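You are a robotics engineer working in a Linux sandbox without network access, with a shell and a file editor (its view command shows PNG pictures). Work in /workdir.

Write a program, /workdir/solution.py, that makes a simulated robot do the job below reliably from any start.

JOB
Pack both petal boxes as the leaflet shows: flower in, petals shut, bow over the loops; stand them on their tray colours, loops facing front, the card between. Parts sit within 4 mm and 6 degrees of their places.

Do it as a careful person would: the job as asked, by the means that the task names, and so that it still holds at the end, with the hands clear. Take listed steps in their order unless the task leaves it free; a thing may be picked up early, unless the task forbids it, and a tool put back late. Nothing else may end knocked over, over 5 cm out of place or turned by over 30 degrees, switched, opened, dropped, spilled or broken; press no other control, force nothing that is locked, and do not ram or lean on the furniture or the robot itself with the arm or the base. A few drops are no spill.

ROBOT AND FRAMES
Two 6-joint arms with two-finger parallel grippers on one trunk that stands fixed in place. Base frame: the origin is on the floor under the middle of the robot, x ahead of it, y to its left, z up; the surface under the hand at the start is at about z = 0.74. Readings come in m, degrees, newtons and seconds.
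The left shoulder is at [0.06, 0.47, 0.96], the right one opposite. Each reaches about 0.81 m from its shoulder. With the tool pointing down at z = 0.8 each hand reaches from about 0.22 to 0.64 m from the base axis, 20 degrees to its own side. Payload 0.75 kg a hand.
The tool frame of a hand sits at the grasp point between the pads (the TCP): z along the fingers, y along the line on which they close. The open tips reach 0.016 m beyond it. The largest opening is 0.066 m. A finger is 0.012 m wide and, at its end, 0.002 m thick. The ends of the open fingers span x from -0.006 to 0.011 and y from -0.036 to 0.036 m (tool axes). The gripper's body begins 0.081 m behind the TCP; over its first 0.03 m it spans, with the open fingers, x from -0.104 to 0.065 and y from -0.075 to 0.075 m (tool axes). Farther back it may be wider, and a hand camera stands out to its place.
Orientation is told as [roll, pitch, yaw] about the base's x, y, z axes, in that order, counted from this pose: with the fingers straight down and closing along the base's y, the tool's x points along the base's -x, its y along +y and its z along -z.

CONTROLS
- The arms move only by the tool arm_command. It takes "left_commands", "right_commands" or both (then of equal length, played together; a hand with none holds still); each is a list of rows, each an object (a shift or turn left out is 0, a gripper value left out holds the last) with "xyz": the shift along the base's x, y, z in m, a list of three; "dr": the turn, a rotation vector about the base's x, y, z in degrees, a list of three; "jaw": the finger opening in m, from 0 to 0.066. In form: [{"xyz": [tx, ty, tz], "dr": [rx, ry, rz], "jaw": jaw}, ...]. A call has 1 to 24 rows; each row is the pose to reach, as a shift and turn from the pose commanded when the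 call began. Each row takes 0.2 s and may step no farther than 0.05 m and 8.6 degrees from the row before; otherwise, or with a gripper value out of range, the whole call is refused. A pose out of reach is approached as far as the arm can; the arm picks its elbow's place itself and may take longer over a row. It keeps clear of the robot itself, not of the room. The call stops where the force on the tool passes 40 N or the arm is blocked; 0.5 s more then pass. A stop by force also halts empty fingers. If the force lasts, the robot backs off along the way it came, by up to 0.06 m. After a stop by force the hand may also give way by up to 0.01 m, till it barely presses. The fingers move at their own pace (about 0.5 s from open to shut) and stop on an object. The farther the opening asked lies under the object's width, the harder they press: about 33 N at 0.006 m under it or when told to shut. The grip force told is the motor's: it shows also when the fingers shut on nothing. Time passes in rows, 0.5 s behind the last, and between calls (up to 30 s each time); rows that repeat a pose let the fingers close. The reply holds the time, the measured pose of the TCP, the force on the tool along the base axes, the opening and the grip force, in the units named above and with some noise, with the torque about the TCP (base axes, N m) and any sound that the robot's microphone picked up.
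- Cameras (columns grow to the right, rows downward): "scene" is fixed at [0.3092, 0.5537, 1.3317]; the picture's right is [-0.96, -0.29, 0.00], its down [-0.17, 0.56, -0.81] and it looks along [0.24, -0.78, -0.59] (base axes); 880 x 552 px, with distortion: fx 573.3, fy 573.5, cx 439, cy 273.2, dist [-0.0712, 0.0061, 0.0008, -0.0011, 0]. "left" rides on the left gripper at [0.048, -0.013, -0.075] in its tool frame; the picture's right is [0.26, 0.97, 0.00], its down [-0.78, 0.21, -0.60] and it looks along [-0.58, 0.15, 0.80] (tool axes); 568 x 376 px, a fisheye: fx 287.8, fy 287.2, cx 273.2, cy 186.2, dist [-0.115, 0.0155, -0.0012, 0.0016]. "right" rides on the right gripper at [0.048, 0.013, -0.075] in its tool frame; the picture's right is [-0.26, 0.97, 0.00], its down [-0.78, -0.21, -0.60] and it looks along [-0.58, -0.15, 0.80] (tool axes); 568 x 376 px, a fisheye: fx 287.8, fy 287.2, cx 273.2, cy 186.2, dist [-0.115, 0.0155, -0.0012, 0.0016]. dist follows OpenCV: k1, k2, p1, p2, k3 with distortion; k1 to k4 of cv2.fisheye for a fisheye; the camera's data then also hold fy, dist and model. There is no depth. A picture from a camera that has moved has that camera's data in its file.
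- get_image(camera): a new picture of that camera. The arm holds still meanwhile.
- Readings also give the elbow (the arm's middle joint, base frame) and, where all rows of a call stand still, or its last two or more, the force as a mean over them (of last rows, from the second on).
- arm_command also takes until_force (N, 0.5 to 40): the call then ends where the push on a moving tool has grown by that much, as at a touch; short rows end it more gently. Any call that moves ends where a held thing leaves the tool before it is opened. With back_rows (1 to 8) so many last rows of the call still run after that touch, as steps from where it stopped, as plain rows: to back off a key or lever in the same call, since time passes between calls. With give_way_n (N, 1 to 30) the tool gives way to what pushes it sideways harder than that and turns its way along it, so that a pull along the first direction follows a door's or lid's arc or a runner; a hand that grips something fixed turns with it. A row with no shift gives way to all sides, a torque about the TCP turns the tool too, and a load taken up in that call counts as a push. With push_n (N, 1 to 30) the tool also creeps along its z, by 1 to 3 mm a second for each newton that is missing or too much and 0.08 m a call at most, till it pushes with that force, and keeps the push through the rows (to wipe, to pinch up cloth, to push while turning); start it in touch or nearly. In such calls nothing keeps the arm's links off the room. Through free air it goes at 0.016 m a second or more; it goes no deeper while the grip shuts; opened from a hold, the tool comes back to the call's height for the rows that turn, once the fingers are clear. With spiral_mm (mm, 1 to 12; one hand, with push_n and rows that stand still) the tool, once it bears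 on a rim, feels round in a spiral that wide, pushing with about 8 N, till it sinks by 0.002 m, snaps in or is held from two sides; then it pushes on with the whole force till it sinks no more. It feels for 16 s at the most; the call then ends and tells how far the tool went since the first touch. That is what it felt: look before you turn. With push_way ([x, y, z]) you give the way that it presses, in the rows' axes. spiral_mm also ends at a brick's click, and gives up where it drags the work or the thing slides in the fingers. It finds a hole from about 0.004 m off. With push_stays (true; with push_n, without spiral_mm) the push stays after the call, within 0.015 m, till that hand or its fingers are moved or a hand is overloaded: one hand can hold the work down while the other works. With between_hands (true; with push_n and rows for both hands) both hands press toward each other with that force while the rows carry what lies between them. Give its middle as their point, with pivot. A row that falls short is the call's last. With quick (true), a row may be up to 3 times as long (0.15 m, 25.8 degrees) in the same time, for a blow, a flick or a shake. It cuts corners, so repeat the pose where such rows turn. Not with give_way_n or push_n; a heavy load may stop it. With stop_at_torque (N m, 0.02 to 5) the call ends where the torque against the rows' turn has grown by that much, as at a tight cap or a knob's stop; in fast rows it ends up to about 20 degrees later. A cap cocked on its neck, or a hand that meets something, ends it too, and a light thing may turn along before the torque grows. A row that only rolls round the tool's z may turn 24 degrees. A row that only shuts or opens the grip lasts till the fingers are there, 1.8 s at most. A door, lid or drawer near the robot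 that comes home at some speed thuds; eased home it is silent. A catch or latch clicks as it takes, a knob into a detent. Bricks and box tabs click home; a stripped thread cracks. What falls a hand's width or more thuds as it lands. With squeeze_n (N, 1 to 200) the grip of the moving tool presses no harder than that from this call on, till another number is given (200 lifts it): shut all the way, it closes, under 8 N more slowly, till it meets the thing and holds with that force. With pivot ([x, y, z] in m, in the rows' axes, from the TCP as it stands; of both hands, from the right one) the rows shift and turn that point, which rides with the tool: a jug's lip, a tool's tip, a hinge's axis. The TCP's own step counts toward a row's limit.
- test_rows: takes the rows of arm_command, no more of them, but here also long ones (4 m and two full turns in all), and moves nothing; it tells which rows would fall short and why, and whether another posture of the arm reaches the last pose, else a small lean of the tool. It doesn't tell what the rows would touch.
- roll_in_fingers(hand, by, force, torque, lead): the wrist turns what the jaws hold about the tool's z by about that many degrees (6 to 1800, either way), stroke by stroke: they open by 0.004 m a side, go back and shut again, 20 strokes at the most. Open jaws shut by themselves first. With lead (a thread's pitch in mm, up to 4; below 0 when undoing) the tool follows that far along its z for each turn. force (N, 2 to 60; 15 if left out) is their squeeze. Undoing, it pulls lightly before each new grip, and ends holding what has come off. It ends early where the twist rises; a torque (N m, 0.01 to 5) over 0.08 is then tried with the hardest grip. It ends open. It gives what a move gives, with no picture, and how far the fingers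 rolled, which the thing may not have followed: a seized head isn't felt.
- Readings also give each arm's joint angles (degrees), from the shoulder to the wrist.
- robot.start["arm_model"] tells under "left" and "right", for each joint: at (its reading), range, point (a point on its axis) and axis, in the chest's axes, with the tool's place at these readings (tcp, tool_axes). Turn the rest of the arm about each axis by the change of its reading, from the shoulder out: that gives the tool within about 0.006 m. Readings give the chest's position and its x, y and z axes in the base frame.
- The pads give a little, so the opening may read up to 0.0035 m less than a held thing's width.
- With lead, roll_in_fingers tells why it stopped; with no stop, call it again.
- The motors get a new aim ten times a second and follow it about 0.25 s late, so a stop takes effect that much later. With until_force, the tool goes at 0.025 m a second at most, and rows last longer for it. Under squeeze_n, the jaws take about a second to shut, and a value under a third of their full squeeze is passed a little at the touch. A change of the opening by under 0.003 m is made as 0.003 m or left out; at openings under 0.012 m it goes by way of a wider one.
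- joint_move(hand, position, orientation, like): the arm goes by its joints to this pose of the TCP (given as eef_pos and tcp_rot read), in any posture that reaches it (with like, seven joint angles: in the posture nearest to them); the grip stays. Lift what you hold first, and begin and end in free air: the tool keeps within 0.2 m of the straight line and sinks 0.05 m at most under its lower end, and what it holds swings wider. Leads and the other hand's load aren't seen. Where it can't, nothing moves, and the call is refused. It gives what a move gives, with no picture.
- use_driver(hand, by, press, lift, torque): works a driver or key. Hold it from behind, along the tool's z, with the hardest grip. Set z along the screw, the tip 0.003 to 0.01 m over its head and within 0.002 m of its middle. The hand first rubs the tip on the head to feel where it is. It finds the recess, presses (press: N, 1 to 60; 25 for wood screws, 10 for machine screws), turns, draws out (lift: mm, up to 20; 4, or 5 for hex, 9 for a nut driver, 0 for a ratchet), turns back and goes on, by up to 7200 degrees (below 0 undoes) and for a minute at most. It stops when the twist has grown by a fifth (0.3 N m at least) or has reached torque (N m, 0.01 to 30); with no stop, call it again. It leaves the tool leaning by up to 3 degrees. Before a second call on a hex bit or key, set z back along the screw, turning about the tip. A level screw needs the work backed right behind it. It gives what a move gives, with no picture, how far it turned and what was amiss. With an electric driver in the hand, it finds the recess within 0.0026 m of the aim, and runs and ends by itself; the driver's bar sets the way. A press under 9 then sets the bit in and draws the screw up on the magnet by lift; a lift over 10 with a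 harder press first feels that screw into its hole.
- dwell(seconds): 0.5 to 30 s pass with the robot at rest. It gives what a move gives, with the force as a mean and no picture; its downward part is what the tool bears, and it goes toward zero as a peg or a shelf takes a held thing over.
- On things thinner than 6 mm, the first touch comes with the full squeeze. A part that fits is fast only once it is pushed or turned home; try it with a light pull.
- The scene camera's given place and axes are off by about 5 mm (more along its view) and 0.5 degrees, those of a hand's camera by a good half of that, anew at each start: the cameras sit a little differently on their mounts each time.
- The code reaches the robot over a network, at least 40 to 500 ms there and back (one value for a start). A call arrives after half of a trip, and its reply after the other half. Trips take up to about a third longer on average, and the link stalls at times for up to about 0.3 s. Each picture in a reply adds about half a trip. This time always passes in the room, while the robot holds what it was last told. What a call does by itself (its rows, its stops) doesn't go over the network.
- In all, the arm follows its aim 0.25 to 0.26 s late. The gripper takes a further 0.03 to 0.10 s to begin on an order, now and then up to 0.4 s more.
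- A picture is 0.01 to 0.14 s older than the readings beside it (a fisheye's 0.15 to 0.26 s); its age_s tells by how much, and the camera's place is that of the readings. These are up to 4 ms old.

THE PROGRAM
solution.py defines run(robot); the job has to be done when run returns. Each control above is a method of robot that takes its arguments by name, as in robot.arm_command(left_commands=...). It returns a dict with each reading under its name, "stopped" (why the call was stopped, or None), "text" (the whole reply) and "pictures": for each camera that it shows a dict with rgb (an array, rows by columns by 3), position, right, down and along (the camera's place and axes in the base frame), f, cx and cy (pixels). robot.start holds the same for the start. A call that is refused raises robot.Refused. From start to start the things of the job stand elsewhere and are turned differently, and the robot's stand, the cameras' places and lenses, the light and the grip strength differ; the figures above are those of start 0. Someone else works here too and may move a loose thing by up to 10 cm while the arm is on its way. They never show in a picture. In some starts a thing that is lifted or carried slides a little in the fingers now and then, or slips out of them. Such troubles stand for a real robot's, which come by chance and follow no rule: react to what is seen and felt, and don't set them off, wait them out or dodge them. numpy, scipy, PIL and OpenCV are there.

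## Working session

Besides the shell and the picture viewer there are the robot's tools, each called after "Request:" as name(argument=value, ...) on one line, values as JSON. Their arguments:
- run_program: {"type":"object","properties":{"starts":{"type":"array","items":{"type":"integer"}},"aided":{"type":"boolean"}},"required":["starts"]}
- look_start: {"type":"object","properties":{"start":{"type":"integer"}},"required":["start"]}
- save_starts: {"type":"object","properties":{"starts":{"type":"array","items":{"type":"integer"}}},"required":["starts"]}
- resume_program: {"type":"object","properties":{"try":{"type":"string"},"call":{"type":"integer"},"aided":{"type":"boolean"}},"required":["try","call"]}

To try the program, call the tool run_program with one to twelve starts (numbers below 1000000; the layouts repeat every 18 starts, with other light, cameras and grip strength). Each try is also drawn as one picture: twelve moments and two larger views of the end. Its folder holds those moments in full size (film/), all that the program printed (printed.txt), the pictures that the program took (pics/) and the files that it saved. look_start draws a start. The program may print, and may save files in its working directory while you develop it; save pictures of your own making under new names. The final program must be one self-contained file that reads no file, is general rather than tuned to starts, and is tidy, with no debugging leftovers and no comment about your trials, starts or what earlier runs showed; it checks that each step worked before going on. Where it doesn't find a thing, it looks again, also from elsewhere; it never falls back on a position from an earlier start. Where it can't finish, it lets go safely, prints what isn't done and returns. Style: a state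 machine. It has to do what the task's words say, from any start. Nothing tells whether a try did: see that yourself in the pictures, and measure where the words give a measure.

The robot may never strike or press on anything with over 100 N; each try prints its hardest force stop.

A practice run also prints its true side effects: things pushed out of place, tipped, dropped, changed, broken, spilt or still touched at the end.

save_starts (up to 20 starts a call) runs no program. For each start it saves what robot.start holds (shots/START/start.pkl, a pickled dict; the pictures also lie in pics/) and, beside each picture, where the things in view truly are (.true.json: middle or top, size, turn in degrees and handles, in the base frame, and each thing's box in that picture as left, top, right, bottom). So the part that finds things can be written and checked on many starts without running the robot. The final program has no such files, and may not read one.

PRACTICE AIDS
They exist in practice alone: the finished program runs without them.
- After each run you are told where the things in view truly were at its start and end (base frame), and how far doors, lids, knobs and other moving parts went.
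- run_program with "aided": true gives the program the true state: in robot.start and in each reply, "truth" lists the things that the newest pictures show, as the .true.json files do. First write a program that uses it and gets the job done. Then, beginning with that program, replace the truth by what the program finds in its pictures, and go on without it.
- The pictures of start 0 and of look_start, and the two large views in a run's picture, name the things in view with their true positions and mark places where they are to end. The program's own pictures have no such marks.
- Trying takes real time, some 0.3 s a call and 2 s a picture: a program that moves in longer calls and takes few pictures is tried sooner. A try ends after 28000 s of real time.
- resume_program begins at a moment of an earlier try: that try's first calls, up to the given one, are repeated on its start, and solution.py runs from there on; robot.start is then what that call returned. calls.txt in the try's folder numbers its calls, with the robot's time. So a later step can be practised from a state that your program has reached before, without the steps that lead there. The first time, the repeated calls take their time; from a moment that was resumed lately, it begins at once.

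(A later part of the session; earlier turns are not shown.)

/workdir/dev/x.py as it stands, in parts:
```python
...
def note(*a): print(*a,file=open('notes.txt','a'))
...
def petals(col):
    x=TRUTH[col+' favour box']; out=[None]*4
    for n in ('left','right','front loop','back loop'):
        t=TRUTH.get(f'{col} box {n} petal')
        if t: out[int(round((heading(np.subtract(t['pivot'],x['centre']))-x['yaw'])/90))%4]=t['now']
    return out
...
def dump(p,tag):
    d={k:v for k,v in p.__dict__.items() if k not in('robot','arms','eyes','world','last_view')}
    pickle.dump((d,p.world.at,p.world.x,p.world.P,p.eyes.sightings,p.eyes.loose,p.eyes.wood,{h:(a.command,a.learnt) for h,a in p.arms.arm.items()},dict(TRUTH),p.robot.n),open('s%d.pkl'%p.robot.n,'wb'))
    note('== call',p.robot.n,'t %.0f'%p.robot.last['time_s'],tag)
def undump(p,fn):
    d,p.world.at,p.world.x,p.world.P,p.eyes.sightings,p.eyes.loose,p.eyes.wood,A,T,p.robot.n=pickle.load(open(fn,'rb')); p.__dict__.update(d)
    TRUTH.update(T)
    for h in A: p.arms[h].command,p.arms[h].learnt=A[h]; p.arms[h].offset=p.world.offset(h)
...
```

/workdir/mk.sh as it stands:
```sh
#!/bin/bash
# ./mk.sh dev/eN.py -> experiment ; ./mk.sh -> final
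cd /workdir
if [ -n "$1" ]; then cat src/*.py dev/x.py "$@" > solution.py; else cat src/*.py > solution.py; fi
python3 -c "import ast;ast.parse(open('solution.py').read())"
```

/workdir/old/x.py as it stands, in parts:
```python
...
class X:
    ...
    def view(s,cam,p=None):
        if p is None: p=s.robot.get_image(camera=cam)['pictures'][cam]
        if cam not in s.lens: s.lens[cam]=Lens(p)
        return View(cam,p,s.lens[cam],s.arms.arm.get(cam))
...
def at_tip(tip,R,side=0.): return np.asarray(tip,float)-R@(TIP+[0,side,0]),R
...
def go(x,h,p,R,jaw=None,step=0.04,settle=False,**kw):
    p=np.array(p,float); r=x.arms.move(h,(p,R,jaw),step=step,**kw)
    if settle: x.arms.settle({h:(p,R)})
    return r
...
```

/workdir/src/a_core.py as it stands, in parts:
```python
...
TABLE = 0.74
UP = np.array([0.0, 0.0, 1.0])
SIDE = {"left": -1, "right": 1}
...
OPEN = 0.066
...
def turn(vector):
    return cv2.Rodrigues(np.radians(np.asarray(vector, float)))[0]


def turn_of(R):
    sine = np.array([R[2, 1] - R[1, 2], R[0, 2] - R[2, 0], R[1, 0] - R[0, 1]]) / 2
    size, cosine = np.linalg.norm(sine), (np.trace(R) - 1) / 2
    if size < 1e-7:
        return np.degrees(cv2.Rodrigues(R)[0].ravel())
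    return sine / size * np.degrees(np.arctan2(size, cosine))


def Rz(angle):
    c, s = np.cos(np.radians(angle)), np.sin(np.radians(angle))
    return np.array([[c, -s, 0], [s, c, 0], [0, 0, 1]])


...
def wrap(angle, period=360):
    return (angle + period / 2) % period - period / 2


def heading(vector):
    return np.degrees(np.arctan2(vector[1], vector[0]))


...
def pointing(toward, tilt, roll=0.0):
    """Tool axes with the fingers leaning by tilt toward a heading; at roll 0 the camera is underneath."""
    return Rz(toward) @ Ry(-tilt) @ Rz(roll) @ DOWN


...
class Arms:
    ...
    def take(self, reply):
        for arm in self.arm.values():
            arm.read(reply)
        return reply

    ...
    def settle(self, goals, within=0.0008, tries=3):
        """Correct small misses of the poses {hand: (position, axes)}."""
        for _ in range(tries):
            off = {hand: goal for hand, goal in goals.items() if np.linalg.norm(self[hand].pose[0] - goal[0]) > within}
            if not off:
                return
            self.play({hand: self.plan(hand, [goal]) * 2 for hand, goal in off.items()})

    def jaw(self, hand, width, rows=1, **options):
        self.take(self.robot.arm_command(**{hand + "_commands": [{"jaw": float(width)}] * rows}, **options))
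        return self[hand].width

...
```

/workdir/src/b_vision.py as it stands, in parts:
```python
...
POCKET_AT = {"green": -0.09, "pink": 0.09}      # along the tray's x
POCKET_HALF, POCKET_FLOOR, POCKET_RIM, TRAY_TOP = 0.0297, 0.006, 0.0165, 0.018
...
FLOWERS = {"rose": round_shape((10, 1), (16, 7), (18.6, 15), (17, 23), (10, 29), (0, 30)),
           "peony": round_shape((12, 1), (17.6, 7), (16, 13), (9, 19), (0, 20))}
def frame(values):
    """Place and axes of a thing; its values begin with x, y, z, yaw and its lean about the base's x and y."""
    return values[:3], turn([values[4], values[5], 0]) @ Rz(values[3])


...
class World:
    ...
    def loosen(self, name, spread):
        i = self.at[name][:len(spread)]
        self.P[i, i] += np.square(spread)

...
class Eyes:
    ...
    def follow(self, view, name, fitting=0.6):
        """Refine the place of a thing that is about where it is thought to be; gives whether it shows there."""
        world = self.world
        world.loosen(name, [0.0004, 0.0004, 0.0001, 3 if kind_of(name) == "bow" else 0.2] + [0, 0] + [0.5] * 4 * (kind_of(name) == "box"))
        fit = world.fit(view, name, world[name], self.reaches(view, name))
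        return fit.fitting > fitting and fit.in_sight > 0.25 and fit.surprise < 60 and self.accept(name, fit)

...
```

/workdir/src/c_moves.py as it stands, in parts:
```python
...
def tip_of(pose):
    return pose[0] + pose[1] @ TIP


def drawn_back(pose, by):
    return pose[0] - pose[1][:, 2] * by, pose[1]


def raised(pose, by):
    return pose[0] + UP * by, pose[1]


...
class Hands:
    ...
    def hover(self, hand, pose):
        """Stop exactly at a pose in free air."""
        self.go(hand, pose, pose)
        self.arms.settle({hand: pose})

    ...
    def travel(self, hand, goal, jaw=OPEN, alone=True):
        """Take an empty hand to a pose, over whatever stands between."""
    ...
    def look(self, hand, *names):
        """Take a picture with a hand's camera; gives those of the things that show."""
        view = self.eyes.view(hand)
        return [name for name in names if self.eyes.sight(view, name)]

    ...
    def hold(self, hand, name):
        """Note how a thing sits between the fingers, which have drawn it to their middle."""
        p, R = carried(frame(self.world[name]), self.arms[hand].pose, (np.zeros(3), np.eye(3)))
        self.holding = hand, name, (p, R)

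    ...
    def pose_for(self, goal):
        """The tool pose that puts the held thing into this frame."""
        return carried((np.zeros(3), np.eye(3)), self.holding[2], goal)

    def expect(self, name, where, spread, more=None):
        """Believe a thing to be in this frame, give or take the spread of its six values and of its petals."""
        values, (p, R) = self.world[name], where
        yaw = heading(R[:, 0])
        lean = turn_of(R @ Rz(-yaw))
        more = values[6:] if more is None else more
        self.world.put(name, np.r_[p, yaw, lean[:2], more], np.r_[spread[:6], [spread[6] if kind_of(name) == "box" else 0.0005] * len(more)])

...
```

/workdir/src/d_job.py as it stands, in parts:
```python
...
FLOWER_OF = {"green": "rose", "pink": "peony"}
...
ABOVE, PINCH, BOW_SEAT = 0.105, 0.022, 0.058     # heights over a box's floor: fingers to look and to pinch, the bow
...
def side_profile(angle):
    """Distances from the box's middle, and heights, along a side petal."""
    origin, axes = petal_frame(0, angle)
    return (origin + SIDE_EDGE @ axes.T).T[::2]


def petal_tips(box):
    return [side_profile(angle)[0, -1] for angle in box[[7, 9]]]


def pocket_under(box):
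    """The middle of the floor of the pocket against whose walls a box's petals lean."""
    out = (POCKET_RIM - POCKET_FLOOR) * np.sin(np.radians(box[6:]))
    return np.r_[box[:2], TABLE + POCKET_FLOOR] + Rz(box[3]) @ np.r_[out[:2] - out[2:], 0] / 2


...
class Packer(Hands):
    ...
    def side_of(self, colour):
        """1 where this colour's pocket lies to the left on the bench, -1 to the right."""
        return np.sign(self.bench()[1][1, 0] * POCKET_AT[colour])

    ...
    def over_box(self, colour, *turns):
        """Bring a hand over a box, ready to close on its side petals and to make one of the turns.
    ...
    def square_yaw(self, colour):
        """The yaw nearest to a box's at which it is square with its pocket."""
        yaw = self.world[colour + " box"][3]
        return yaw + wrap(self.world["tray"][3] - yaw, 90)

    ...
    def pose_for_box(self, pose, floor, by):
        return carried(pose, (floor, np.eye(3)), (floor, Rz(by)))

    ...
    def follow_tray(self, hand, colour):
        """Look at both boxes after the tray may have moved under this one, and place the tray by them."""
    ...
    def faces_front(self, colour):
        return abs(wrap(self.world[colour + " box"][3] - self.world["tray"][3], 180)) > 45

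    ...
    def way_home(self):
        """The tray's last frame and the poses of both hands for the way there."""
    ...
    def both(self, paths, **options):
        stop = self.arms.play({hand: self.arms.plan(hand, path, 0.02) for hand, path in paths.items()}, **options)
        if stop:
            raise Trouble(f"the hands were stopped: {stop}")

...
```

Request:
resume_program(try="030_start9", call=202, aided=true)

```text
start 9: the program ran to its end; ended at 454 s after 25 calls; force stops 0; side effects: none; picture: runs/033_start9/film.png
truly, at the start (base frame, m): wooden favour tray middle [0.51, -0.004, 0.749], turned -80.0 degrees; green favour box middle [0.374, -0.015, 0.74], turned 61.0 degrees; yellow wax rose middle [0.258, 0.172, 0.755], turned -19.0 degrees; ribbon bow middle [0.438, 0.282, 0.746], turned 169.0 degrees; pink favour box middle [0.398, -0.227, 0.74], turned 99.0 degrees; purple wax peony middle [0.394, -0.398, 0.75], turned -135.0 degrees; ribbon bow middle [0.259, -0.261, 0.746], turned 107.0 degrees; greeting card middle [0.519, -0.218, 0.773], turned -95.0 degrees; pink box front loop petal middle [0.407, -0.283, 0.757], turned to 72.1 degrees (shut 0.0, open 70.0); pink box left petal middle [0.348, -0.235, 0.752], turned to 72.2 degrees (shut 0.0, open 70.0); pink box right petal middle [0.448, -0.219, 0.752], turned to 72.2 degrees (shut 0.0, open 70.0); pink box back loop petal middle [0.389, -0.171, 0.757], turned to 72.1 degrees (shut 0.0, open 70.0); card holder middle [0.519, -0.218, 0.75], turned -95.0 degrees; green box left petal middle [0.33, 0.009, 0.752], turned to 72.2 degrees (shut 0.0, open 70.0); green box back loop petal middle [0.401, 0.035, 0.757], turned to 72.1 degrees (shut 0.0, open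 70.0); green box front loop petal middle [0.346, -0.065, 0.757], turned to 72.1 degrees (shut 0.0, open 70.0)
truly, at the end (base frame, m): wooden favour tray middle [0.322, 0.001, 0.749], turned -84.0 degrees; green favour box middle [0.315, 0.09, 0.746], turned 96.0 degrees; ribbon bow middle [0.316, 0.091, 0.81], turned 96.0 degrees; pink favour box middle [0.333, -0.088, 0.746], turned 96.0 degrees; purple wax peony middle [0.332, -0.089, 0.757], turned -131.0 degrees; ribbon bow middle [0.259, -0.261, 0.746], turned 107.0 degrees; greeting card middle [0.519, -0.218, 0.773], turned -95.0 degrees; green box front loop petal middle [0.318, 0.068, 0.779], turned to -0.0 degrees (shut 0.0, open 70.0); green box back loop petal middle [0.313, 0.111, 0.779], turned to -0.0 degrees (shut 0.0, open 70.0); green box right petal middle [0.34, 0.092, 0.772], turned to 0.6 degrees (shut 0.0, open 70.0); green box left petal middle [0.279, 0.086, 0.77], turned to 27.8 degrees (shut 0.0, open 70.0); pink box back loop petal middle [0.33, -0.062, 0.78], turned to 8.8 degrees (shut 0.0, open 70.0); pink box right petal middle [0.361, -0.086, 0.772], turned to 8.5 degrees (shut 0.0, open 70.0); pink box left petal middle [0.299, -0.092, 0.771], turned to 21.4 degrees (shut 0.0, open 70.0); pink box front loop petal middle [0.336, -0.117, 0.78], turned to 12.3 degrees (shut 0.0, open 70.0); card holder middle [0.519, -0.218, 0.75], turned -95.0 degrees
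truly, parts that move: pink box front loop petal turns from 0 (shut) to 70 (open) degrees: 72.1 at the start, 12.1 to 72.1 on the way, 12.3 at the end; pink box left petal turns from 0 (shut) to 70 (open) degrees: 72.2 at the start, 21.4 to 72.2 on the way, 21.4 at the end; pink box right petal turns from 0 (shut) to 70 (open) degrees: 72.2 at the start, 8.5 to 72.2 on the way, 8.5 at the end; pink box back loop petal turns from 0 (shut) to 70 (open) degrees: 72.1 at the start, 8.8 to 72.1 on the way, 8.8 at the end; green box left petal turns from 0 (shut) to 70 (open) degrees: 72.2 at the start, 5.1 to 72.2 on the way, 27.8 at the end; green box back loop petal turns from 0 (shut) to 70 (open) degrees: 72.1 at the start, -0 to 72.1 on the way, -0 at the end; green box front loop petal turns from 0 (shut) to 70 (open) degrees: 72.1 at the start, -0 to 72.1 on the way, -0 at the end; green box right petal turns from 0 (shut) to 70 (open) degrees: 5.4 at the start, -0 to 5.4 on the way, 0.6 at the end
ceback (most recent call last):
  File "solution.py", line 1757, in run
    try: main(p)
         ~~~~^^^
  File "solution.py", line 1778, in main
    p.bow('green'); Packer.let_go=Hands.let_go; dump(p,'bow'); peek(p,'bow on')
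    ~~~~~^^^^^^^^^
  File "solution.py", line 1587, in bow
    raise Trouble(f"the bow does not sit on the {box}")
<run_path>.Trouble: the bow does not sit on the green box
```

```bash
cd /workdir && cat runs/033_start9/notes.txt | cut -c1-620
```

```text
  c204 l second bow: fit 96 sight 100 sur 0 [438. 288. 740. -11.  -0.  -0.] true [438 282 746] yaw 169.0 tilt 0.0 
  c211 l green box: fit 94 sight 60 sur 0 [333.1  92.2 746.   89.    0.    0.    1.5   5.6   1.    6.1] true [331  89 746] yaw 89.0 tilt 0.0 [0.4, 5.1, 0.5, 5.4]
  c211 l second bow: fit 96 sight 83 sur 0 [329.8  61.5 847.1 -91.7  -0.8   1.2] true [328  57 850] yaw 88.0 tilt 1.0 
== call 214 t 434 bow seated, held
seated t 434 tray [0.335, -0.001, 0.749] -87.0 ('green', 89.0, [-0.0, 8.1, -0.0, 3.6]) ('pink', 93.0, [9.0, 21.4, 12.2, 8.6]) [[0.331, 0.088, 0.81], [0.259, -0.261, 0.746]]
10 time_s: 439.7 | left_eef_pos: [0.3302, 0.0838, 0.8224] | left_tcp_rot: [-1.0, -1.7, -89.3] | left_wrist_force: [-0.5, 2.4, 11.4] | left_mean force: [-1.62, 2.31, 11.72] | left_moment: [0.11, 0.0, 0.04] | left_gripper_width: 0.0394 | left_finger_force: 18.7 | left_joint angles: [54.2, 33.0, 0.0, 88.6, 2.1, 57.7, -36.2] | left_elbow: [0.185, 0.2971, 1.179] | right_eef_pos: [0.2646, -0.459, 0.9571] | right_tcp_rot: [-2.6, 2.3, -1.5] | right_wrist_force: [0.6, 0.2, -1.2] | right_mean force: [0.36, 0.17, -0.05] | right_moment: [-0.02, 0.01, 0.0] | right_gripper_width: 0.0658 | right_finger_force: 0.1 | right_joint 
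pushed 10 t 440 tray [0.335, -0.001, 0.749] -87.0 ('green', 90.0, [-0.0, 12.8, -0.0, 1.5]) ('pink', 93.0, [8.9, 21.4, 12.2, 8.5]) [[0.332, 0.087, 0.81], [0.259, -0.261, 0.746]]
20 time_s: 443.6 | left_eef_pos: [0.3327, 0.0823, 0.8177] | left_tcp_rot: [-0.7, -2.1, -88.9] | left_wrist_force: [-1.5, 2.0, 19.2] | left_mean force: [-2.42, 3.82, 19.17] | left_moment: [0.28, 0.12, 0.07] | left_gripper_width: 0.0396 | left_finger_force: 19.4 | left_joint angles: [54.1, 33.5, 0.0, 88.6, 2.1, 56.5, -35.9] | left_elbow: [0.1863, 0.2948, 1.1769] | right_eef_pos: [0.2646, -0.459, 0.9571] | right_tcp_rot: [-2.6, 2.3, -1.5] | right_wrist_force: [0.5, 0.0, 0.2] | right_mean force: [0.13, -0.07, 0.05] | right_moment: [0.01, 0.01, -0.02] | right_gripper_width: 0.0658 | right_finger_force: 0.2 | right_joi
pushed 20 t 444 tray [0.335, -0.002, 0.749] -88.0 ('green', 91.0, [-0.0, 20.7, -0.0, 0.3]) ('pink', 92.0, [8.9, 21.4, 12.3, 8.5]) [[0.335, 0.085, 0.81], [0.259, -0.261, 0.746]]
28 time_s: 447.4 | left_eef_pos: [0.3407, 0.0817, 0.7958] | left_tcp_rot: [0.6, -3.0, -89.0] | left_wrist_force: [-1.5, 3.3, 28.8] | left_mean force: [-0.39, 2.61, 23.7] | left_moment: [0.54, -0.39, -0.02] | left_gripper_width: 0.0342 | left_finger_force: 19.8 | left_joint angles: [53.6, 35.9, 0.0, 89.4, 1.5, 52.0, -36.3] | left_elbow: [0.1931, 0.29, 1.1682] | right_eef_pos: [0.2646, -0.459, 0.9572] | right_tcp_rot: [-2.6, 2.3, -1.6] | right_wrist_force: [-0.2, -0.3, 0.3] | right_mean force: [0.34, 0.12, -0.03] | right_moment: [0.02, -0.04, 0.01] | right_gripper_width: 0.0658 | right_finger_force: 0.2 | right_joi
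pushed 28 t 447 tray [0.335, -0.002, 0.749] -88.0 ('green', 90.0, [-0.0, 28.4, -0.0, -0.0]) ('pink', 92.0, [8.8, 21.4, 12.3, 8.5]) [[0.34, 0.087, 0.815], [0.259, -0.261, 0.746]]
  c227 l green box: fit 5 sight 58 sur 0 [333.1  92.2 746.   88.9   0.    0.    1.5   5.6   1.    6.1] true [315  90 746] yaw 96.0 tilt 0.0 [-0.0, 27.8, -0.0, 0.6]
  c227 l second bow: fit 33 sight 97 sur 2 [323.1  90.9 789.3 -91.1   0.6   0.5] true [316  91 810] yaw 96.0 tilt 4.0 
Traceback (most recent call last):
  File "solution.py", line 1757, in run
    try: main(p)
         ~~~~^^^
  File "solution.py", line 1778, in main
    p.bow('green'); Packer.let_go=Hands.let_go; dump(p,'bow'); peek(p,'bow on')
    ~~~~~^^^^^^^^^
  File "solution.py", line 1587, in bow
    raise Trouble(f"the bow does not sit on the {box}")
<run_path>.Trouble: the bow does not sit on the green box
```

```bash
cd /workdir
cat >> dev/x.py <<'EOF'
def peek(p,tag,cam='scene'):
    if cam: p.eyes.view(cam)
    t=TRUTH['wooden favour tray']
    note(tag,'t %.0f'%p.robot.last['time_s'],'tray',t['centre'][:2],t['yaw'],*[(c[0],TRUTH[c+' favour box']['yaw'],petals(c)) for c in ('green','pink')])
EOF
cat > dev/e34.py <<'EOF'
def pinch(self, hand, colour, yaw, sq):
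    name = colour + " box"
    box = self.world[name]
    R, tips, floor = pointing(box[3] + yaw, 0), petal_tips(box), pocket_under(box)
    between_tips = box[:3] + Rz(box[3]) @ [0, (tips[0] - tips[1]) / 2, 0]
    radii, heights = side_profile(9)
    self.go(hand, *[at_tip(between_tips + UP * z, R) for z in (0.066, 0.066, 0.052)], step=0.012)
    if box[[7, 9]].max() > 9:
        self.go(hand, *[(*at_tip(floor + UP * z, R), np.clip(2 * np.interp(z, heights, radii) + 0.003, 0.055, OPEN))
                        for z in np.arange(0.052, PINCH, -0.004)], free=False, squeeze_n=5)
    self.hover(hand, at_tip(floor + UP * PINCH, R))
    width = self.arms.jaw(hand, 0, squeeze_n=sq)
    peek(self,'  pinched w=%.1f F=%.1f'%(width*1e3,self.robot.last[hand+'_finger_force']),hand)
    self.expect(name, (floor, Rz(box[3])), [0.001] * 3 + [1] * 4, [0] * 4)
    self.hold(hand, name)
def wedge(self,colour,way,top):
    hand, name, _ = self.holding
    square, floor = self.square_yaw(colour), np.r_[self.world[name][:2], TABLE + POCKET_FLOOR]
    poses = [self.pose_for((floor, Rz(square + way * twist))) for twist in (*np.arange(0,top+.1,2),top)]
    self.go(hand, *poses, free=False); peek(self,'  twisted w=%.1f'%(self.arms[hand].width*1e3),hand)
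    self.arms.jaw(hand, OPEN, 2); peek(self,'  opened',hand)
    self.holding = None
    self.go(hand, raised(self.pose_for_box(poses[-1], floor, -(top-4) * way), ABOVE - PINCH), step=0.015, squeeze_n=200)
    self.expect(name, (floor, Rz(square + 4 * way)), [0.002, 0.002, 0.0004, 2, 0.3, 0.3, 3], [1, 5, 1, 5])
    other=('pink' if colour=='green' else 'green')+' box'; self.world.loosen(other,[0,0,0,1,0,0,3,3,3,3])
    self.follow_tray(hand, colour); peek(self,'  up',hand)
def main(p):
    undump(p,'/workdir/runs/030_start9/s161.pkl')
    p.expect('pink box',frame(p.world['pink box']),[.002,.002,.002,2,1,1,8]); p.look('right','pink box')
    for colour,sq,way,top in (('green',2,1,10),('pink',2,1,10),('green',1,-1,10),('pink',3,-1,10)):
        note(colour,sq,way,top)
        hand,yaw,_=p.over_box(colour); pinch(p,hand,colour,yaw,sq); wedge(p,colour,way,top); dump(p,'w')
EOF
./mk.sh dev/e34.py
```

```text
(no output)
```

Request:
resume_program(try="030_start9", call=161, aided=true)

```text
start 9: the program ran to its end; ended at 375 s after 19 calls; force stops 0; side effects: none; picture: runs/034_start9/film.png
truly, at the start (base frame, m): wooden favour tray middle [0.51, -0.004, 0.749], turned -80.0 degrees; green favour box middle [0.374, -0.015, 0.74], turned 61.0 degrees; yellow wax rose middle [0.258, 0.172, 0.755], turned -19.0 degrees; ribbon bow middle [0.438, 0.282, 0.746], turned 169.0 degrees; pink favour box middle [0.398, -0.227, 0.74], turned 99.0 degrees; purple wax peony middle [0.394, -0.398, 0.75], turned -135.0 degrees; ribbon bow middle [0.259, -0.261, 0.746], turned 107.0 degrees; greeting card middle [0.519, -0.218, 0.773], turned -95.0 degrees; pink box front loop petal middle [0.407, -0.283, 0.757], turned to 72.1 degrees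 (shut 0.0, open 70.0); pink box left petal middle [0.348, -0.235, 0.752], turned to 72.2 degrees (shut 0.0, open 70.0); pink box right petal middle [0.448, -0.219, 0.752], turned to 72.2 degrees (shut 0.0, open 70.0); pink box back loop petal middle [0.389, -0.171, 0.757], turned to 72.1 degrees (shut 0.0, open 70.0); card holder middle [0.519, -0.218, 0.75], turned -95.0 degrees; green box left petal middle [0.33, 0.009, 0.752], turned to 72.2 degrees (shut 0.0, open 70.0); green box back loop petal middle [0.401, 0.035, 0.757], turned to 72.1 degrees (shut 0.0, open 70.0); green box front loop petal middle [0.346, -0.065, 0.757], turned to 72.1 degrees (shut 0.0, open 70.0)
truly, at the end (base frame, m): wooden favour tray middle [0.331, -0.001, 0.749], turned -88.0 degrees; green favour box middle [0.328, 0.089, 0.746], turned 96.0 degrees; yellow wax rose middle [0.329, 0.089, 0.762], turned -12.0 degrees; ribbon bow middle [0.438, 0.282, 0.746], turned 169.0 degrees; pink favour box middle [0.336, -0.091, 0.746], turned 92.0 degrees; purple wax peony middle [0.336, -0.091, 0.757], turned -134.0 degrees; ribbon bow middle [0.259, -0.261, 0.746], turned 107.0 degrees; greeting card middle [0.519, -0.218, 0.773], turned -95.0 degrees; pink box back loop petal middle [0.335, -0.064, 0.78], turned to 9.2 degrees (shut 0.0, open 70.0); pink box front loop petal middle [0.337, -0.119, 0.78], turned to 12.0 degrees (shut 0.0, open 70.0); pink box right petal middle [0.364, -0.09, 0.772], turned to 8.6 degrees (shut 0.0, open 70.0); pink box left petal middle [0.303, -0.092, 0.771], turned to 21.3 degrees (shut 0.0, open 70.0); green box front loop petal middle [0.33, 0.067, 0.78], turned to 0.8 degrees (shut 0.0, open 70.0); green box left petal middle [0.301, 0.086, 0.772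], turned to 6.6 degrees (shut 0.0, open 70.0); green box right petal middle [0.354, 0.091, 0.772], turned to 4.3 degrees (shut 0.0, open 70.0); green box back loop petal middle [0.326, 0.11, 0.779], turned to 0.7 degrees (shut 0.0, open 70.0)
truly, parts that move: pink box front loop petal turns from 0 (shut) to 70 (open) degrees: 72.1 at the start, 11.9 to 72.1 on the way, 12 at the end; pink box left petal turns from 0 (shut) to 70 (open) degrees: 72.2 at the start, 21.3 to 72.2 on the way, 21.3 at the end; pink box right petal turns from 0 (shut) to 70 (open) degrees: 72.2 at the start, 8.6 to 72.2 on the way, 8.6 at the end; pink box back loop petal turns from 0 (shut) to 70 (open) degrees: 72.1 at the start, 9.2 to 72.1 on the way, 9.2 at the end; green box left petal turns from 0 (shut) to 70 (open) degrees: 72.2 at the start, -0 to 72.2 on the way, 6.6 at the end; green box back loop petal turns from 0 (shut) to 70 (open) degrees: 72.1 at the start, -0 to 72.1 on the way, 0.7 at the end; green box front loop petal turns from 0 (shut) to 70 (open) degrees: 72.1 at the start, -0 to 72.1 on the way, 0.8 at the end; green box right petal turns from 0 (shut) to 70 (open) degrees: 16.6 at the start, -0 to 16.6 on the way, 4.3 at the end
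ion.py", line 1757, in run
    try: main(p)
         ~~~~^^^
  File "solution.py", line 1795, in main
    hand,yaw,_=p.over_box(colour); pinch(p,hand,colour,yaw,sq); wedge(p,colour,way,top); dump(p,'w')
               ~~~~~~~~~~^^^^^^^^
  File "solution.py", line 1472, in over_box
    raise Trouble(f"the {name} does not show on the tray")
<run_path>.Trouble: the pink box does not show on the tray
```

```bash
cd /workdir && cat runs/034_start9/notes.txt | cut -c1-200
```

```text
  c162 r pink box: fit 59 sight 95 sur 0 [334.6 -87.  748.1 -89.5   0.2  -0.   12.8   7.5  20.7  23.4] true [330 -92 746] yaw 90.0 tilt 0.0 [9.3, 21.3, 11.9, 8.7]
  c162 r pink box: fit 58 sight 95 sur 0 [334.7 -87.  747.9 -89.4   0.2  -0.1  12.8   7.4  20.8  23.6] true [330 -92 746] yaw 90.0 tilt 0.0 [9.3, 21.3, 11.9, 8.7]
  c162 r pink box: fit 61 sight 95 sur 0 [334.4 -87.1 748.1 -89.8   0.2  -0.1  12.4   7.8  20.8  23.1] true [330 -92 746] yaw 90.0 tilt 0.0 [9.3, 21.3, 11.9, 8.7]
green 2 1 10
  c165 l green box: fit 92 sight 96 sur 4 [331.6  91.9 749.2  90.7  -0.2  -0.   11.4  19.6  16.7  17.1] true [328  89 748] yaw 90.0 tilt 0.0 [9.3, 18.3, 16.1, 16.2]
  pinched w=55.0 F=3.1 t 356 tray [0.328, -0.002] -90.0 ('g', 90.0, [4.0, -0.0, 16.6, -0.0]) ('p', 90.0, [9.2, 21.3, 11.9, 8.6])
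  twisted w=55.0 t 359 tray [0.331, -0.001] -88.0 ('g', 97.0, [-0.0, -0.0, -0.0, -0.0]) ('p', 92.0, [9.2, 21.3, 12.0, 8.6])
  opened t 361 tray [0.331, -0.001] -88.0 ('g', 96.0, [0.7, 6.6, 0.8, 4.3]) ('p', 92.0, [9.2, 21.3, 12.0, 8.6])
  c176 l green box: fit 96 sight 73 sur 1 [331.2  91.7 746.   95.7   0.    0.    2.5   6.8   0.7   5.9] true [328  89 746] yaw 96.0 tilt 0.0 [0.7, 6.6, 0.8, 4.3]
  c176 l pink box: fit 81 sight 88 sur 2 [340.6 -88.  748.6 -88.3   0.   -0.2  12.1   8.3  20.5  21.8] true [336 -91 746] yaw 92.0 tilt 0.0 [9.2, 21.3, 12.0, 8.6]
  up t 364 tray [0.331, -0.001] -88.0 ('g', 96.0, [0.7, 6.6, 0.8, 4.3]) ('p', 92.0, [9.2, 21.3, 12.0, 8.6])
== call 177 t 364 w
pink 2 1 10
  c180 r pink box: fit 59 sight 90 sur 0 [340.7 -87.8 748.6 -87.9   0.   -0.3  12.1   8.3  19.4  21.7] true [336 -91 746] yaw 92.0 tilt 0.0 [9.2, 21.3, 12.0, 8.6]
  c180 r pink box: fit 59 sight 90 sur 0 [340.6 -87.8 748.6 -87.8   0.   -0.2  12.1   8.4  19.3  21.6] true [336 -91 746] yaw 92.0 tilt 0.0 [9.2, 21.3, 12.0, 8.6]
Traceback (most recent call last):
  File "solution.py", line 1757, in run
    try: main(p)
         ~~~~^^^
  File "solution.py", line 1795, in main
    hand,yaw,_=p.over_box(colour); pinch(p,hand,colour,yaw,sq); wedge(p,colour,way,top); dump(p,'w')
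               ~~~~~~~~~~^^^^^^^^
  File "solution.py", line 1472, in over_box
    raise Trouble(f"the {name} does not show on the tray")
<run_path>.Trouble: the pink box does not show on the tray
```

```bash
cd /workdir && cat > dev/e35.py <<'EOF'
def main(p):
    undump(p,'/workdir/runs/031_start9/s210.pkl')
    start = frame(p.world["tray"])
    end, paths = p.way_home()
    p.both({hand: [drawn_back(path[0], 0.015), drawn_back(path[0], 0.004)] for hand, path in paths.items()})
    peek(p,'before')
    def at(h,s):
        path=paths[h]; u=s/0.0112; i=int(np.clip(np.floor(u),0,len(path)-2)); f=u-i
        return path[i][0]+(path[i+1][0]-path[i][0])*f, turn(turn_of(path[i+1][1]@path[i][1].T)*f)@path[i][1]
    s=-0.004
    for step,n in ((.0005,24),(.0005,24),(.001,24),(.001,24),(.002,12),(.002,12),(.004,6)):
        p.both({h:[at(h,s+step*(k+1)) for k in range(n)] for h in SIDE},free=False); s+=step*n
        peek(p,'step %.1f'%(step*1e3))
EOF
./mk.sh dev/e35.py
```

```text
(no output)
```

Request:
resume_program(try="031_start9", call=210, aided=true)

```text
start 9: the program ran to its end; ended at 528 s after 16 calls; force stops 0; side effects: favour tray is still touched; picture: runs/035_start9/film.png
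truly, at the start (base frame, m): wooden favour tray middle [0.51, -0.004, 0.749], turned -80.0 degrees; green favour box middle [0.374, -0.015, 0.74], turned 61.0 degrees; yellow wax rose middle [0.258, 0.172, 0.755], turned -19.0 degrees; ribbon bow middle [0.438, 0.282, 0.746], turned 169.0 degrees; pink favour box middle [0.398, -0.227, 0.74], turned 99.0 degrees; purple wax peony middle [0.394, -0.398, 0.75], turned -135.0 degrees; ribbon bow middle [0.259, -0.261, 0.746], turned 107.0 degrees; greeting card middle [0.519, -0.218, 0.773], turned -95.0 degrees; pink box front loop petal middle [0.407, -0.283, 0.757], turned to 72.1 degrees (shut 0.0, open 70.0); pink box left petal middle [0.348, -0.235, 0.752], turned to 72.2 degrees (shut 0.0, open 70.0); pink box right petal middle [0.448, -0.219, 0.752], turned to 72.2 degrees (shut 0.0, open 70.0); pink box back loop petal middle [0.389, -0.171, 0.757], turned to 72.1 degrees (shut 0.0, open 70.0); card holder middle [0.519, -0.218, 0.75], turned -95.0 degrees; green box left petal middle [0.33, 0.009, 0.752], turned to 72.2 degrees (shut 0.0, open 70.0); green box back loop petal middle [0.401, 0.035, 0.757], turned to 72.1 degrees (shut 0.0, open 70.0); green box front loop petal middle [0.346, -0.065, 0.757], turned to 72.1 degrees (shut 0.0, open 70.0)
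truly, at the end (base frame, m): wooden favour tray middle [0.47, 0.009, 0.749], turned -81.0 degrees; green favour box middle [0.456, 0.098, 0.746], turned 99.0 degrees; yellow wax rose middle [0.448, 0.096, 0.762], turned -5.0 degrees; ribbon bow middle [0.438, 0.282, 0.746], turned 169.0 degrees; pink favour box middle [0.484, -0.08, 0.746], turned 99.0 degrees; purple wax peony middle [0.475, -0.081, 0.757], turned -131.0 degrees; ribbon bow middle [0.259, -0.261, 0.746], turned 107.0 degrees; greeting card middle [0.519, -0.218, 0.773], turned -95.0 degrees; pink box left petal middle [0.451, -0.085, 0.771], turned to 22.2 degrees (shut 0.0, open 70.0); green box left petal middle [0.426, 0.093, 0.772], turned to 15.0 degrees (shut 0.0, open 70.0); green box back loop petal middle [0.452, 0.125, 0.78], turned to 9.7 degrees (shut 0.0, open 70.0); pink box front loop petal middle [0.488, -0.108, 0.78], turned to 11.8 degrees (shut 0.0, open 70.0); pink box right petal middle [0.512, -0.076, 0.772], turned to 7.5 degrees (shut 0.0, open 70.0); pink box back loop petal middle [0.48, -0.054, 0.78], turned to 9.3 degrees (shut 0.0, open 70.0); green box front loop petal middle [0.461, 0.07, 0.78], turned to 11.4 degrees (shut 0.0, open 70.0); green box right petal middle [0.487, 0.102, 0.772], turned to 15.2 degrees (shut 0.0, open 70.0)
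truly, parts that move: pink box front loop petal turns from 0 (shut) to 70 (open) degrees: 72.1 at the start, 11.8 to 72.1 on the way, 11.8 at the end; pink box left petal turns from 0 (shut) to 70 (open) degrees: 72.2 at the start, 21.3 to 72.2 on the way, 22.2 at the end; pink box right petal turns from 0 (shut) to 70 (open) degrees: 72.2 at the start, 7.5 to 72.2 on the way, 7.5 at the end; pink box back loop petal turns from 0 (shut) to 70 (open) degrees: 72.1 at the start, 8.9 to 72.1 on the way, 9.3 at the end; green box left petal turns from 0 (shut) to 70 (open) degrees: 72.2 at the start, 5.1 to 72.2 on the way, 15 at the end; green box back loop petal turns from 0 (shut) to 70 (open) degrees: 72.1 at the start, 0.4 to 72.1 on the way, 9.7 at the end; green box front loop petal turns from 0 (shut) to 70 (open) degrees: 72.1 at the start, 0.5 to 72.1 on the way, 11.4 at the end; green box right petal turns from 0 (shut) to 70 (open) degrees: 5.4 at the start, 5.4 to 15.6 on the way, 15.2 at the end
```

```bash
cd /workdir && cat runs/035_start9/notes.txt | cut -c1-200; head -5 runs/031_start9/calls.txt; tail -3 runs/031_start9/calls.txt
```

```text
before t 490 tray [0.335, -0.001] -87.0 ('g', 89.0, [0.4, 5.1, 0.5, 5.4]) ('p', 93.0, [9.0, 21.4, 12.1, 8.6])
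step 0.5 t 497 tray [0.34, 0.0] -87.0 ('g', 92.0, [8.7, 13.0, 9.1, 13.9]) ('p', 93.0, [8.9, 21.3, 12.2, 8.5])
step 0.5 t 503 tray [0.352, 0.0] -87.0 ('g', 93.0, [10.2, 14.5, 10.9, 15.6]) ('p', 93.0, [9.0, 21.4, 12.1, 8.5])
step 1.0 t 510 tray [0.375, 0.002] -85.0 ('g', 95.0, [10.1, 14.6, 11.0, 15.5]) ('p', 95.0, [9.0, 21.5, 12.1, 8.3])
step 1.0 t 516 tray [0.399, 0.004] -84.0 ('g', 96.0, [10.0, 14.7, 11.1, 15.4]) ('p', 96.0, [9.0, 21.7, 12.1, 8.1])
step 2.0 t 520 tray [0.422, 0.005] -83.0 ('g', 97.0, [9.9, 14.9, 11.2, 15.3]) ('p', 97.0, [9.1, 21.9, 12.0, 7.8])
step 2.0 t 524 tray [0.446, 0.008] -82.0 ('g', 98.0, [9.8, 15.0, 11.3, 15.2]) ('p', 98.0, [9.2, 22.2, 11.9, 7.5])
step 4.0 t 527 tray [0.47, 0.009] -81.0 ('g', 99.0, [9.7, 15.0, 11.4, 15.2]) ('p', 99.0, [9.3, 22.2, 11.8, 7.5])
1 3.3 s joint_move
2 4.9 s joint_move
3 5.3 s get_image
4 9.7 s arm_command
5 10.1 s get_image
230 507.6 s get_image
231 508.2 s get_image
232 508.8 s get_image
```

```bash
cd /workdir
cat > dev/e36.py <<'EOF'
def jaws(p,width,rows=1,**o):
    p.arms.take(p.robot.arm_command(**{h+'_commands':[{'jaw':width}]*rows for h in SIDE},**o)); return {h:p.arms[h].width for h in SIDE}
def over_both(p):
    col={('left' if p.side_of(c)>0 else 'right'):c for c in FLOWER_OF}; yaws={}
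    for h in sorted(SIDE,key=lambda h:abs(p.arms[h].pose[0][1])):
        name=col[h]+' box'; box=p.world[name]
        want=0 if p.faces_front(col[h]) else -90*SIDE[h]
        yaws[h]=min((0,180),key=lambda a:abs(wrap(box[3]+a-want)))
        p.travel(h,at_tip(box[:3]+UP*ABOVE,pointing(box[3]+yaws[h],0)),alone=False)
    for h in SIDE:
        name=col[h]+' box'; p.world.loosen(name,[.001,.001,.001,1,0,0,5,5,5,5]); v=p.eyes.view(h); p.eyes.follow(v,name,.5)
    return col,yaws
def shut_both(p,sq,twists,way,rel=None):
    note('shut_both',sq,twists,way,rel)
    col,yaws=over_both(p); paths={}; radii,heights=side_profile(9); F={}; RR={}
    for h,c in col.items():
        box=p.world[c+' box']; R,tips,floor=pointing(box[3]+yaws[h],0),petal_tips(box),pocket_under(box); F[h]=floor; RR[h]=R
        mid=box[:3]+Rz(box[3])@[0,(tips[0]-tips[1])/2,0]
        paths[h]=[at_tip(mid+UP*z,R) for z in (.09,.078,.066,.066,.052)]+[(*at_tip(floor+UP*z,R),np.clip(2*np.interp(z,heights,radii)+.003,.055,OPEN)) for z in np.arange(.052,PINCH,-.004)]
    p.both(paths,free=False,squeeze_n=5)
    goals={h:at_tip(F[h]+UP*PINCH,RR[h]) for h in SIDE}
    p.both({h:[g,g] for h,g in goals.items()}); p.arms.settle(goals)
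    w=jaws(p,0,squeeze_n=sq); note('  w',w,[(tip_of(p.arms[h].pose)-tip_of(goals[h]))*1e3 for h in SIDE])
    sqr={h:p.square_yaw(c)-p.world[c+' box'][3] for h,c in col.items()}
    def pose(h,t,z=PINCH): return at_tip(F[h]+UP*z,Rz(sqr[h]+t*way*SIDE[h])@RR[h])
    p.both({h:[pose(h,t) for t in twists] for h in SIDE},free=False)
    if rel: p.both({h:[pose(h,t) for t in rel] for h in SIDE},free=False)
    jaws(p,OPEN,2)
    p.both({h:[pose(h,4)]+[pose(h,4,z) for z in np.linspace(PINCH,ABOVE,6)] for h in SIDE},squeeze_n=200)
    for h,c in col.items():
        p.expect(c+' box',(F[h],Rz(p.square_yaw(c)+4*way*SIDE[h])),[.002,.002,.0004,2,.3,.3,3],[1,5,1,5]); p.look(h,c+' box')
    green,pink=(pocket_under(p.world[c+' box']) for c in POCKET_AT)
    p.expect('tray',(np.r_[(green+pink)[:2]/2,TABLE],Rz(heading(pink-green))),[.002,.002,.0003,1,.2,.2])
    peek(p,'  RESULT',None)
def main(p):
    undump(p,'/workdir/runs/030_start9/s161.pkl')
    for sq,tw,way in ((6,(0,4,8,8,8),1),(6,(0,4,8,8,8),-1),(10,(0,4,8,12,12),1),(3,(0,4,8,12,12),-1)):
        shut_both(p,sq,tw,way); dump(p,'w')
EOF
./mk.sh dev/e36.py
```

```text
(no output)
```

Request:
resume_program(try="030_start9", call=161, aided=true)

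```text
start 9: the program ran to its end; ended at 430 s after 59 calls; force stops 0; side effects: none; picture: runs/036_start9/film.png
truly, at the start (base frame, m): wooden favour tray middle [0.51, -0.004, 0.749], turned -80.0 degrees; green favour box middle [0.374, -0.015, 0.74], turned 61.0 degrees; yellow wax rose middle [0.258, 0.172, 0.755], turned -19.0 degrees; ribbon bow middle [0.438, 0.282, 0.746], turned 169.0 degrees; pink favour box middle [0.398, -0.227, 0.74], turned 99.0 degrees; purple wax peony middle [0.394, -0.398, 0.75], turned -135.0 degrees; ribbon bow middle [0.259, -0.261, 0.746], turned 107.0 degrees; greeting card middle [0.519, -0.218, 0.773], turned -95.0 degrees; pink box front loop petal middle [0.407, -0.283, 0.757], turned to 72.1 degrees (shut 0.0, open 70.0); pink box left petal middle [0.348, -0.235, 0.752], turned to 72.2 degrees (shut 0.0, open 70.0); pink box right petal middle [0.448, -0.219, 0.752], turned to 72.2 degrees (shut 0.0, open 70.0); pink box back loop petal middle [0.389, -0.171, 0.757], turned to 72.1 degrees (shut 0.0, open 70.0); card holder middle [0.519, -0.218, 0.75], turned -95.0 degrees; green box left petal middle [0.33, 0.009, 0.752], turned to 72.2 degrees (shut 0.0, open 70.0); green box back loop petal middle [0.401, 0.035, 0.757], turned to 72.1 degrees (shut 0.0, open 70.0); green box front loop petal middle [0.346, -0.065, 0.757], turned to 72.1 degrees (shut 0.0, open 70.0)
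truly, at the end (base frame, m): wooden favour tray middle [0.329, -0.002, 0.749], turned -90.0 degrees; green favour box middle [0.329, 0.088, 0.746], turned 94.0 degrees; yellow wax rose middle [0.33, 0.089, 0.762], turned -14.0 degrees; ribbon bow middle [0.438, 0.282, 0.746], turned 169.0 degrees; pink favour box middle [0.329, -0.092, 0.746], turned 86.0 degrees; purple wax peony middle [0.329, -0.092, 0.757], turned -139.0 degrees; ribbon bow middle [0.259, -0.261, 0.746], turned 107.0 degrees; greeting card middle [0.519, -0.218, 0.773], turned -95.0 degrees; pink box front loop petal middle [0.328, -0.113, 0.779], turned to 0.5 degrees (shut 0.0, open 70.0); green box back loop petal middle [0.328, 0.11, 0.779], turned to 0.6 degrees (shut 0.0, open 70.0); green box front loop petal middle [0.331, 0.067, 0.779], turned to 0.5 degrees (shut 0.0, open 70.0); pink box back loop petal middle [0.331, -0.07, 0.779], turned to 0.2 degrees (shut 0.0, open 70.0); pink box left petal middle [0.303, -0.09, 0.772], turned to 4.2 degrees (shut 0.0, open 70.0); green box right petal middle [0.356, 0.09, 0.772], turned to 5.6 degrees (shut 0.0, open 70.0); green box left petal middle [0.303, 0.087, 0.772], turned to 5.0 degrees (shut 0.0, open 70.0); pink box right petal middle [0.356, -0.093, 0.772], turned to 6.1 degrees (shut 0.0, open 70.0)
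truly, parts that move: pink box front loop petal turns from 0 (shut) to 70 (open) degrees: 72.1 at the start, -0 to 72.1 on the way, 0.5 at the end; pink box left petal turns from 0 (shut) to 70 (open) degrees: 72.2 at the start, -0 to 72.2 on the way, 4.2 at the end; pink box right petal turns from 0 (shut) to 70 (open) degrees: 72.2 at the start, -0 to 72.2 on the way, 6.1 at the end; pink box back loop petal turns from 0 (shut) to 70 (open) degrees: 72.1 at the start, -0 to 72.1 on the way, 0.2 at the end; green box left petal turns from 0 (shut) to 70 (open) degrees: 72.2 at the start, -0 to 72.2 on the way, 5 at the end; green box back loop petal turns from 0 (shut) to 70 (open) degrees: 72.1 at the start, -0 to 72.1 on the way, 0.6 at the end; green box front loop petal turns from 0 (shut) to 70 (open) degrees: 72.1 at the start, -0 to 72.1 on the way, 0.5 at the end; green box right petal turns from 0 (shut) to 70 (open) degrees: 16.2 at the start, -0 to 16.2 on the way, 5.6 at the end
```

```bash
cd /workdir && cat runs/036_start9/notes.txt | cut -c1-200
```

```text
shut_both 6 (0, 4, 8, 8, 8) 1 None
  c165 l green box: fit 96 sight 88 sur 1 [331.4  92.1 748.9  90.9  -0.   -0.1   9.5  18.7  15.9  16. ] true [328  89 748] yaw 90.0 tilt 0.0 [9.3, 18.3, 16.1, 16.2]
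  c166 r pink box: fit 93 sight 95 sur 4 [334.5 -87.1 747.9 -89.4  -0.3  -0.2  11.9   9.2  10.6  21.8] true [330 -92 746] yaw 90.0 tilt 0.0 [9.3, 21.3, 11.9, 8.7]
  w {'left': 0.054, 'right': 0.0541} [array([ 0.64, -0.91,  0.46]), array([-0.43,  0.08, -0.29])]
  c176 l green box: fit 95 sight 70 sur 0 [331.5  91.8 746.   87.   -0.    0.    0.6   6.3   0.4   5.9] true [329  88 746] yaw 86.0 tilt 0.0 [0.8, 6.1, 0.6, 4.8]
  c177 r pink box: fit 96 sight 77 sur 1 [333.8 -87.3 746.  -85.9   0.   -0.    1.9   6.7   1.3   7.2] true [329 -92 746] yaw 94.0 tilt 0.0 [1.8, 7.2, 1.9, 6.1]
  RESULT t 367 tray [0.329, -0.002] -90.0 ('g', 86.0, [0.8, 6.1, 0.6, 4.8]) ('p', 94.0, [1.8, 7.2, 1.9, 6.1])
== call 177 t 367 w
shut_both 6 (0, 4, 8, 8, 8) -1 None
  c180 l green box: fit 92 sight 66 sur 0 [331.6  91.9 746.1  87.1  -0.    0.    0.8   6.3   0.3   6.5] true [329  88 746] yaw 86.0 tilt 0.0 [0.8, 6.1, 0.6, 4.8]
  c181 r pink box: fit 95 sight 82 sur 0 [333.6 -87.4 746.  -86.2   0.   -0.    2.4   7.    1.6   7.8] true [329 -92 746] yaw 94.0 tilt 0.0 [1.8, 7.2, 1.9, 6.1]
  w {'left': 0.0541, 'right': 0.0535} [array([-0.56,  0.42, -0.93]), array([1.33, 0.78, 2.76])]
  c191 l green box: fit 93 sight 68 sur 0 [331.9  91.8 746.   94.3  -0.    0.    1.    6.2   1.1   5.7] true [329  88 746] yaw 94.0 tilt 0.0 [0.7, 5.3, 0.5, 5.5]
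  c192 r pink box: fit 91 sight 82 sur 1 [334.  -87.2 746.  -92.8  -0.    0.    0.4   5.4   1.6   6.4] true [330 -92 746] yaw 87.0 tilt 0.0 [0.5, 6.1, 0.7, 4.7]
  RESULT t 388 tray [0.329, -0.002] -90.0 ('g', 94.0, [0.7, 5.3, 0.5, 5.5]) ('p', 87.0, [0.5, 6.1, 0.7, 4.7])
== call 192 t 388 w
shut_both 10 (0, 4, 8, 12, 12) 1 None
  c195 l green box: fit 88 sight 68 sur 0 [331.9  91.8 746.   94.2  -0.    0.    1.4   6.3   0.9   6. ] true [329  88 746] yaw 94.0 tilt 0.0 [0.7, 5.3, 0.5, 5.5]
  c196 r pink box: fit 92 sight 79 sur 0 [334.  -87.4 746.1 -92.7  -0.    0.   -0.1   5.4   2.    6.4] true [330 -92 746] yaw 87.0 tilt 0.0 [0.5, 6.1, 0.7, 4.7]
  w {'left': 0.0538, 'right': 0.0535} [array([-0.24,  0.54, -0.96]), array([0.67, 0.11, 0.17])]
  c204 l green box: fit 92 sight 68 sur 1 [332.3  92.1 746.   86.6   0.   -0.   -0.    6.7   0.3   4.5] true [330  88 746] yaw 86.0 tilt 0.0 [0.5, 6.5, 0.4, 4.1]
  c205 r pink box: fit 92 sight 80 sur 2 [333.9 -87.1 746.  -86.3   0.   -0.    1.5   4.5   0.3   8.7] true [330 -92 746] yaw 94.0 tilt 0.0 [1.1, 8.8, 1.2, 3.0]
  RESULT t 407 tray [0.33, -0.002] -90.0 ('g', 86.0, [0.5, 6.5, 0.4, 4.1]) ('p', 94.0, [1.1, 8.8, 1.2, 3.0])
== call 205 t 407 w
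shut_both 3 (0, 4, 8, 12, 12) -1 None
  c208 l green box: fit 95 sight 72 sur 0 [332.4  92.  746.   86.6  -0.   -0.    0.7   6.9   0.2   4.9] true [330  88 746] yaw 86.0 tilt 0.0 [0.5, 6.5, 0.4, 4.1]
  c209 r pink box: fit 89 sight 78 sur 0 [334.1 -87.1 745.9 -86.3   0.   -0.    1.9   3.7  -0.5   9.6] true [330 -92 746] yaw 94.0 tilt 0.0 [1.1, 8.8, 1.2, 3.0]
  w {'left': 0.0541, 'right': 0.0541} [array([ 0.55, -0.66, -0.02]), array([-0.57, -0.99,  0.17])]
  c219 l green box: fit 92 sight 67 sur 0 [332.2  92.1 746.   93.9  -0.   -0.    0.2   6.    1.1   5.7] true [329  88 746] yaw 94.0 tilt 0.0 [0.6, 5.0, 0.5, 5.6]
  c220 r pink box: fit 86 sight 74 sur 0 [333.9 -87.2 746.  -93.1   0.   -0.   -0.1   4.8   1.3   5.9] true [329 -92 746] yaw 86.0 tilt 0.0 [0.2, 4.2, 0.5, 6.1]
  RESULT t 429 tray [0.329, -0.002] -90.0 ('g', 94.0, [0.6, 5.0, 0.5, 5.6]) ('p', 86.0, [0.2, 4.2, 0.5, 6.1])
== call 220 t 429 w
```

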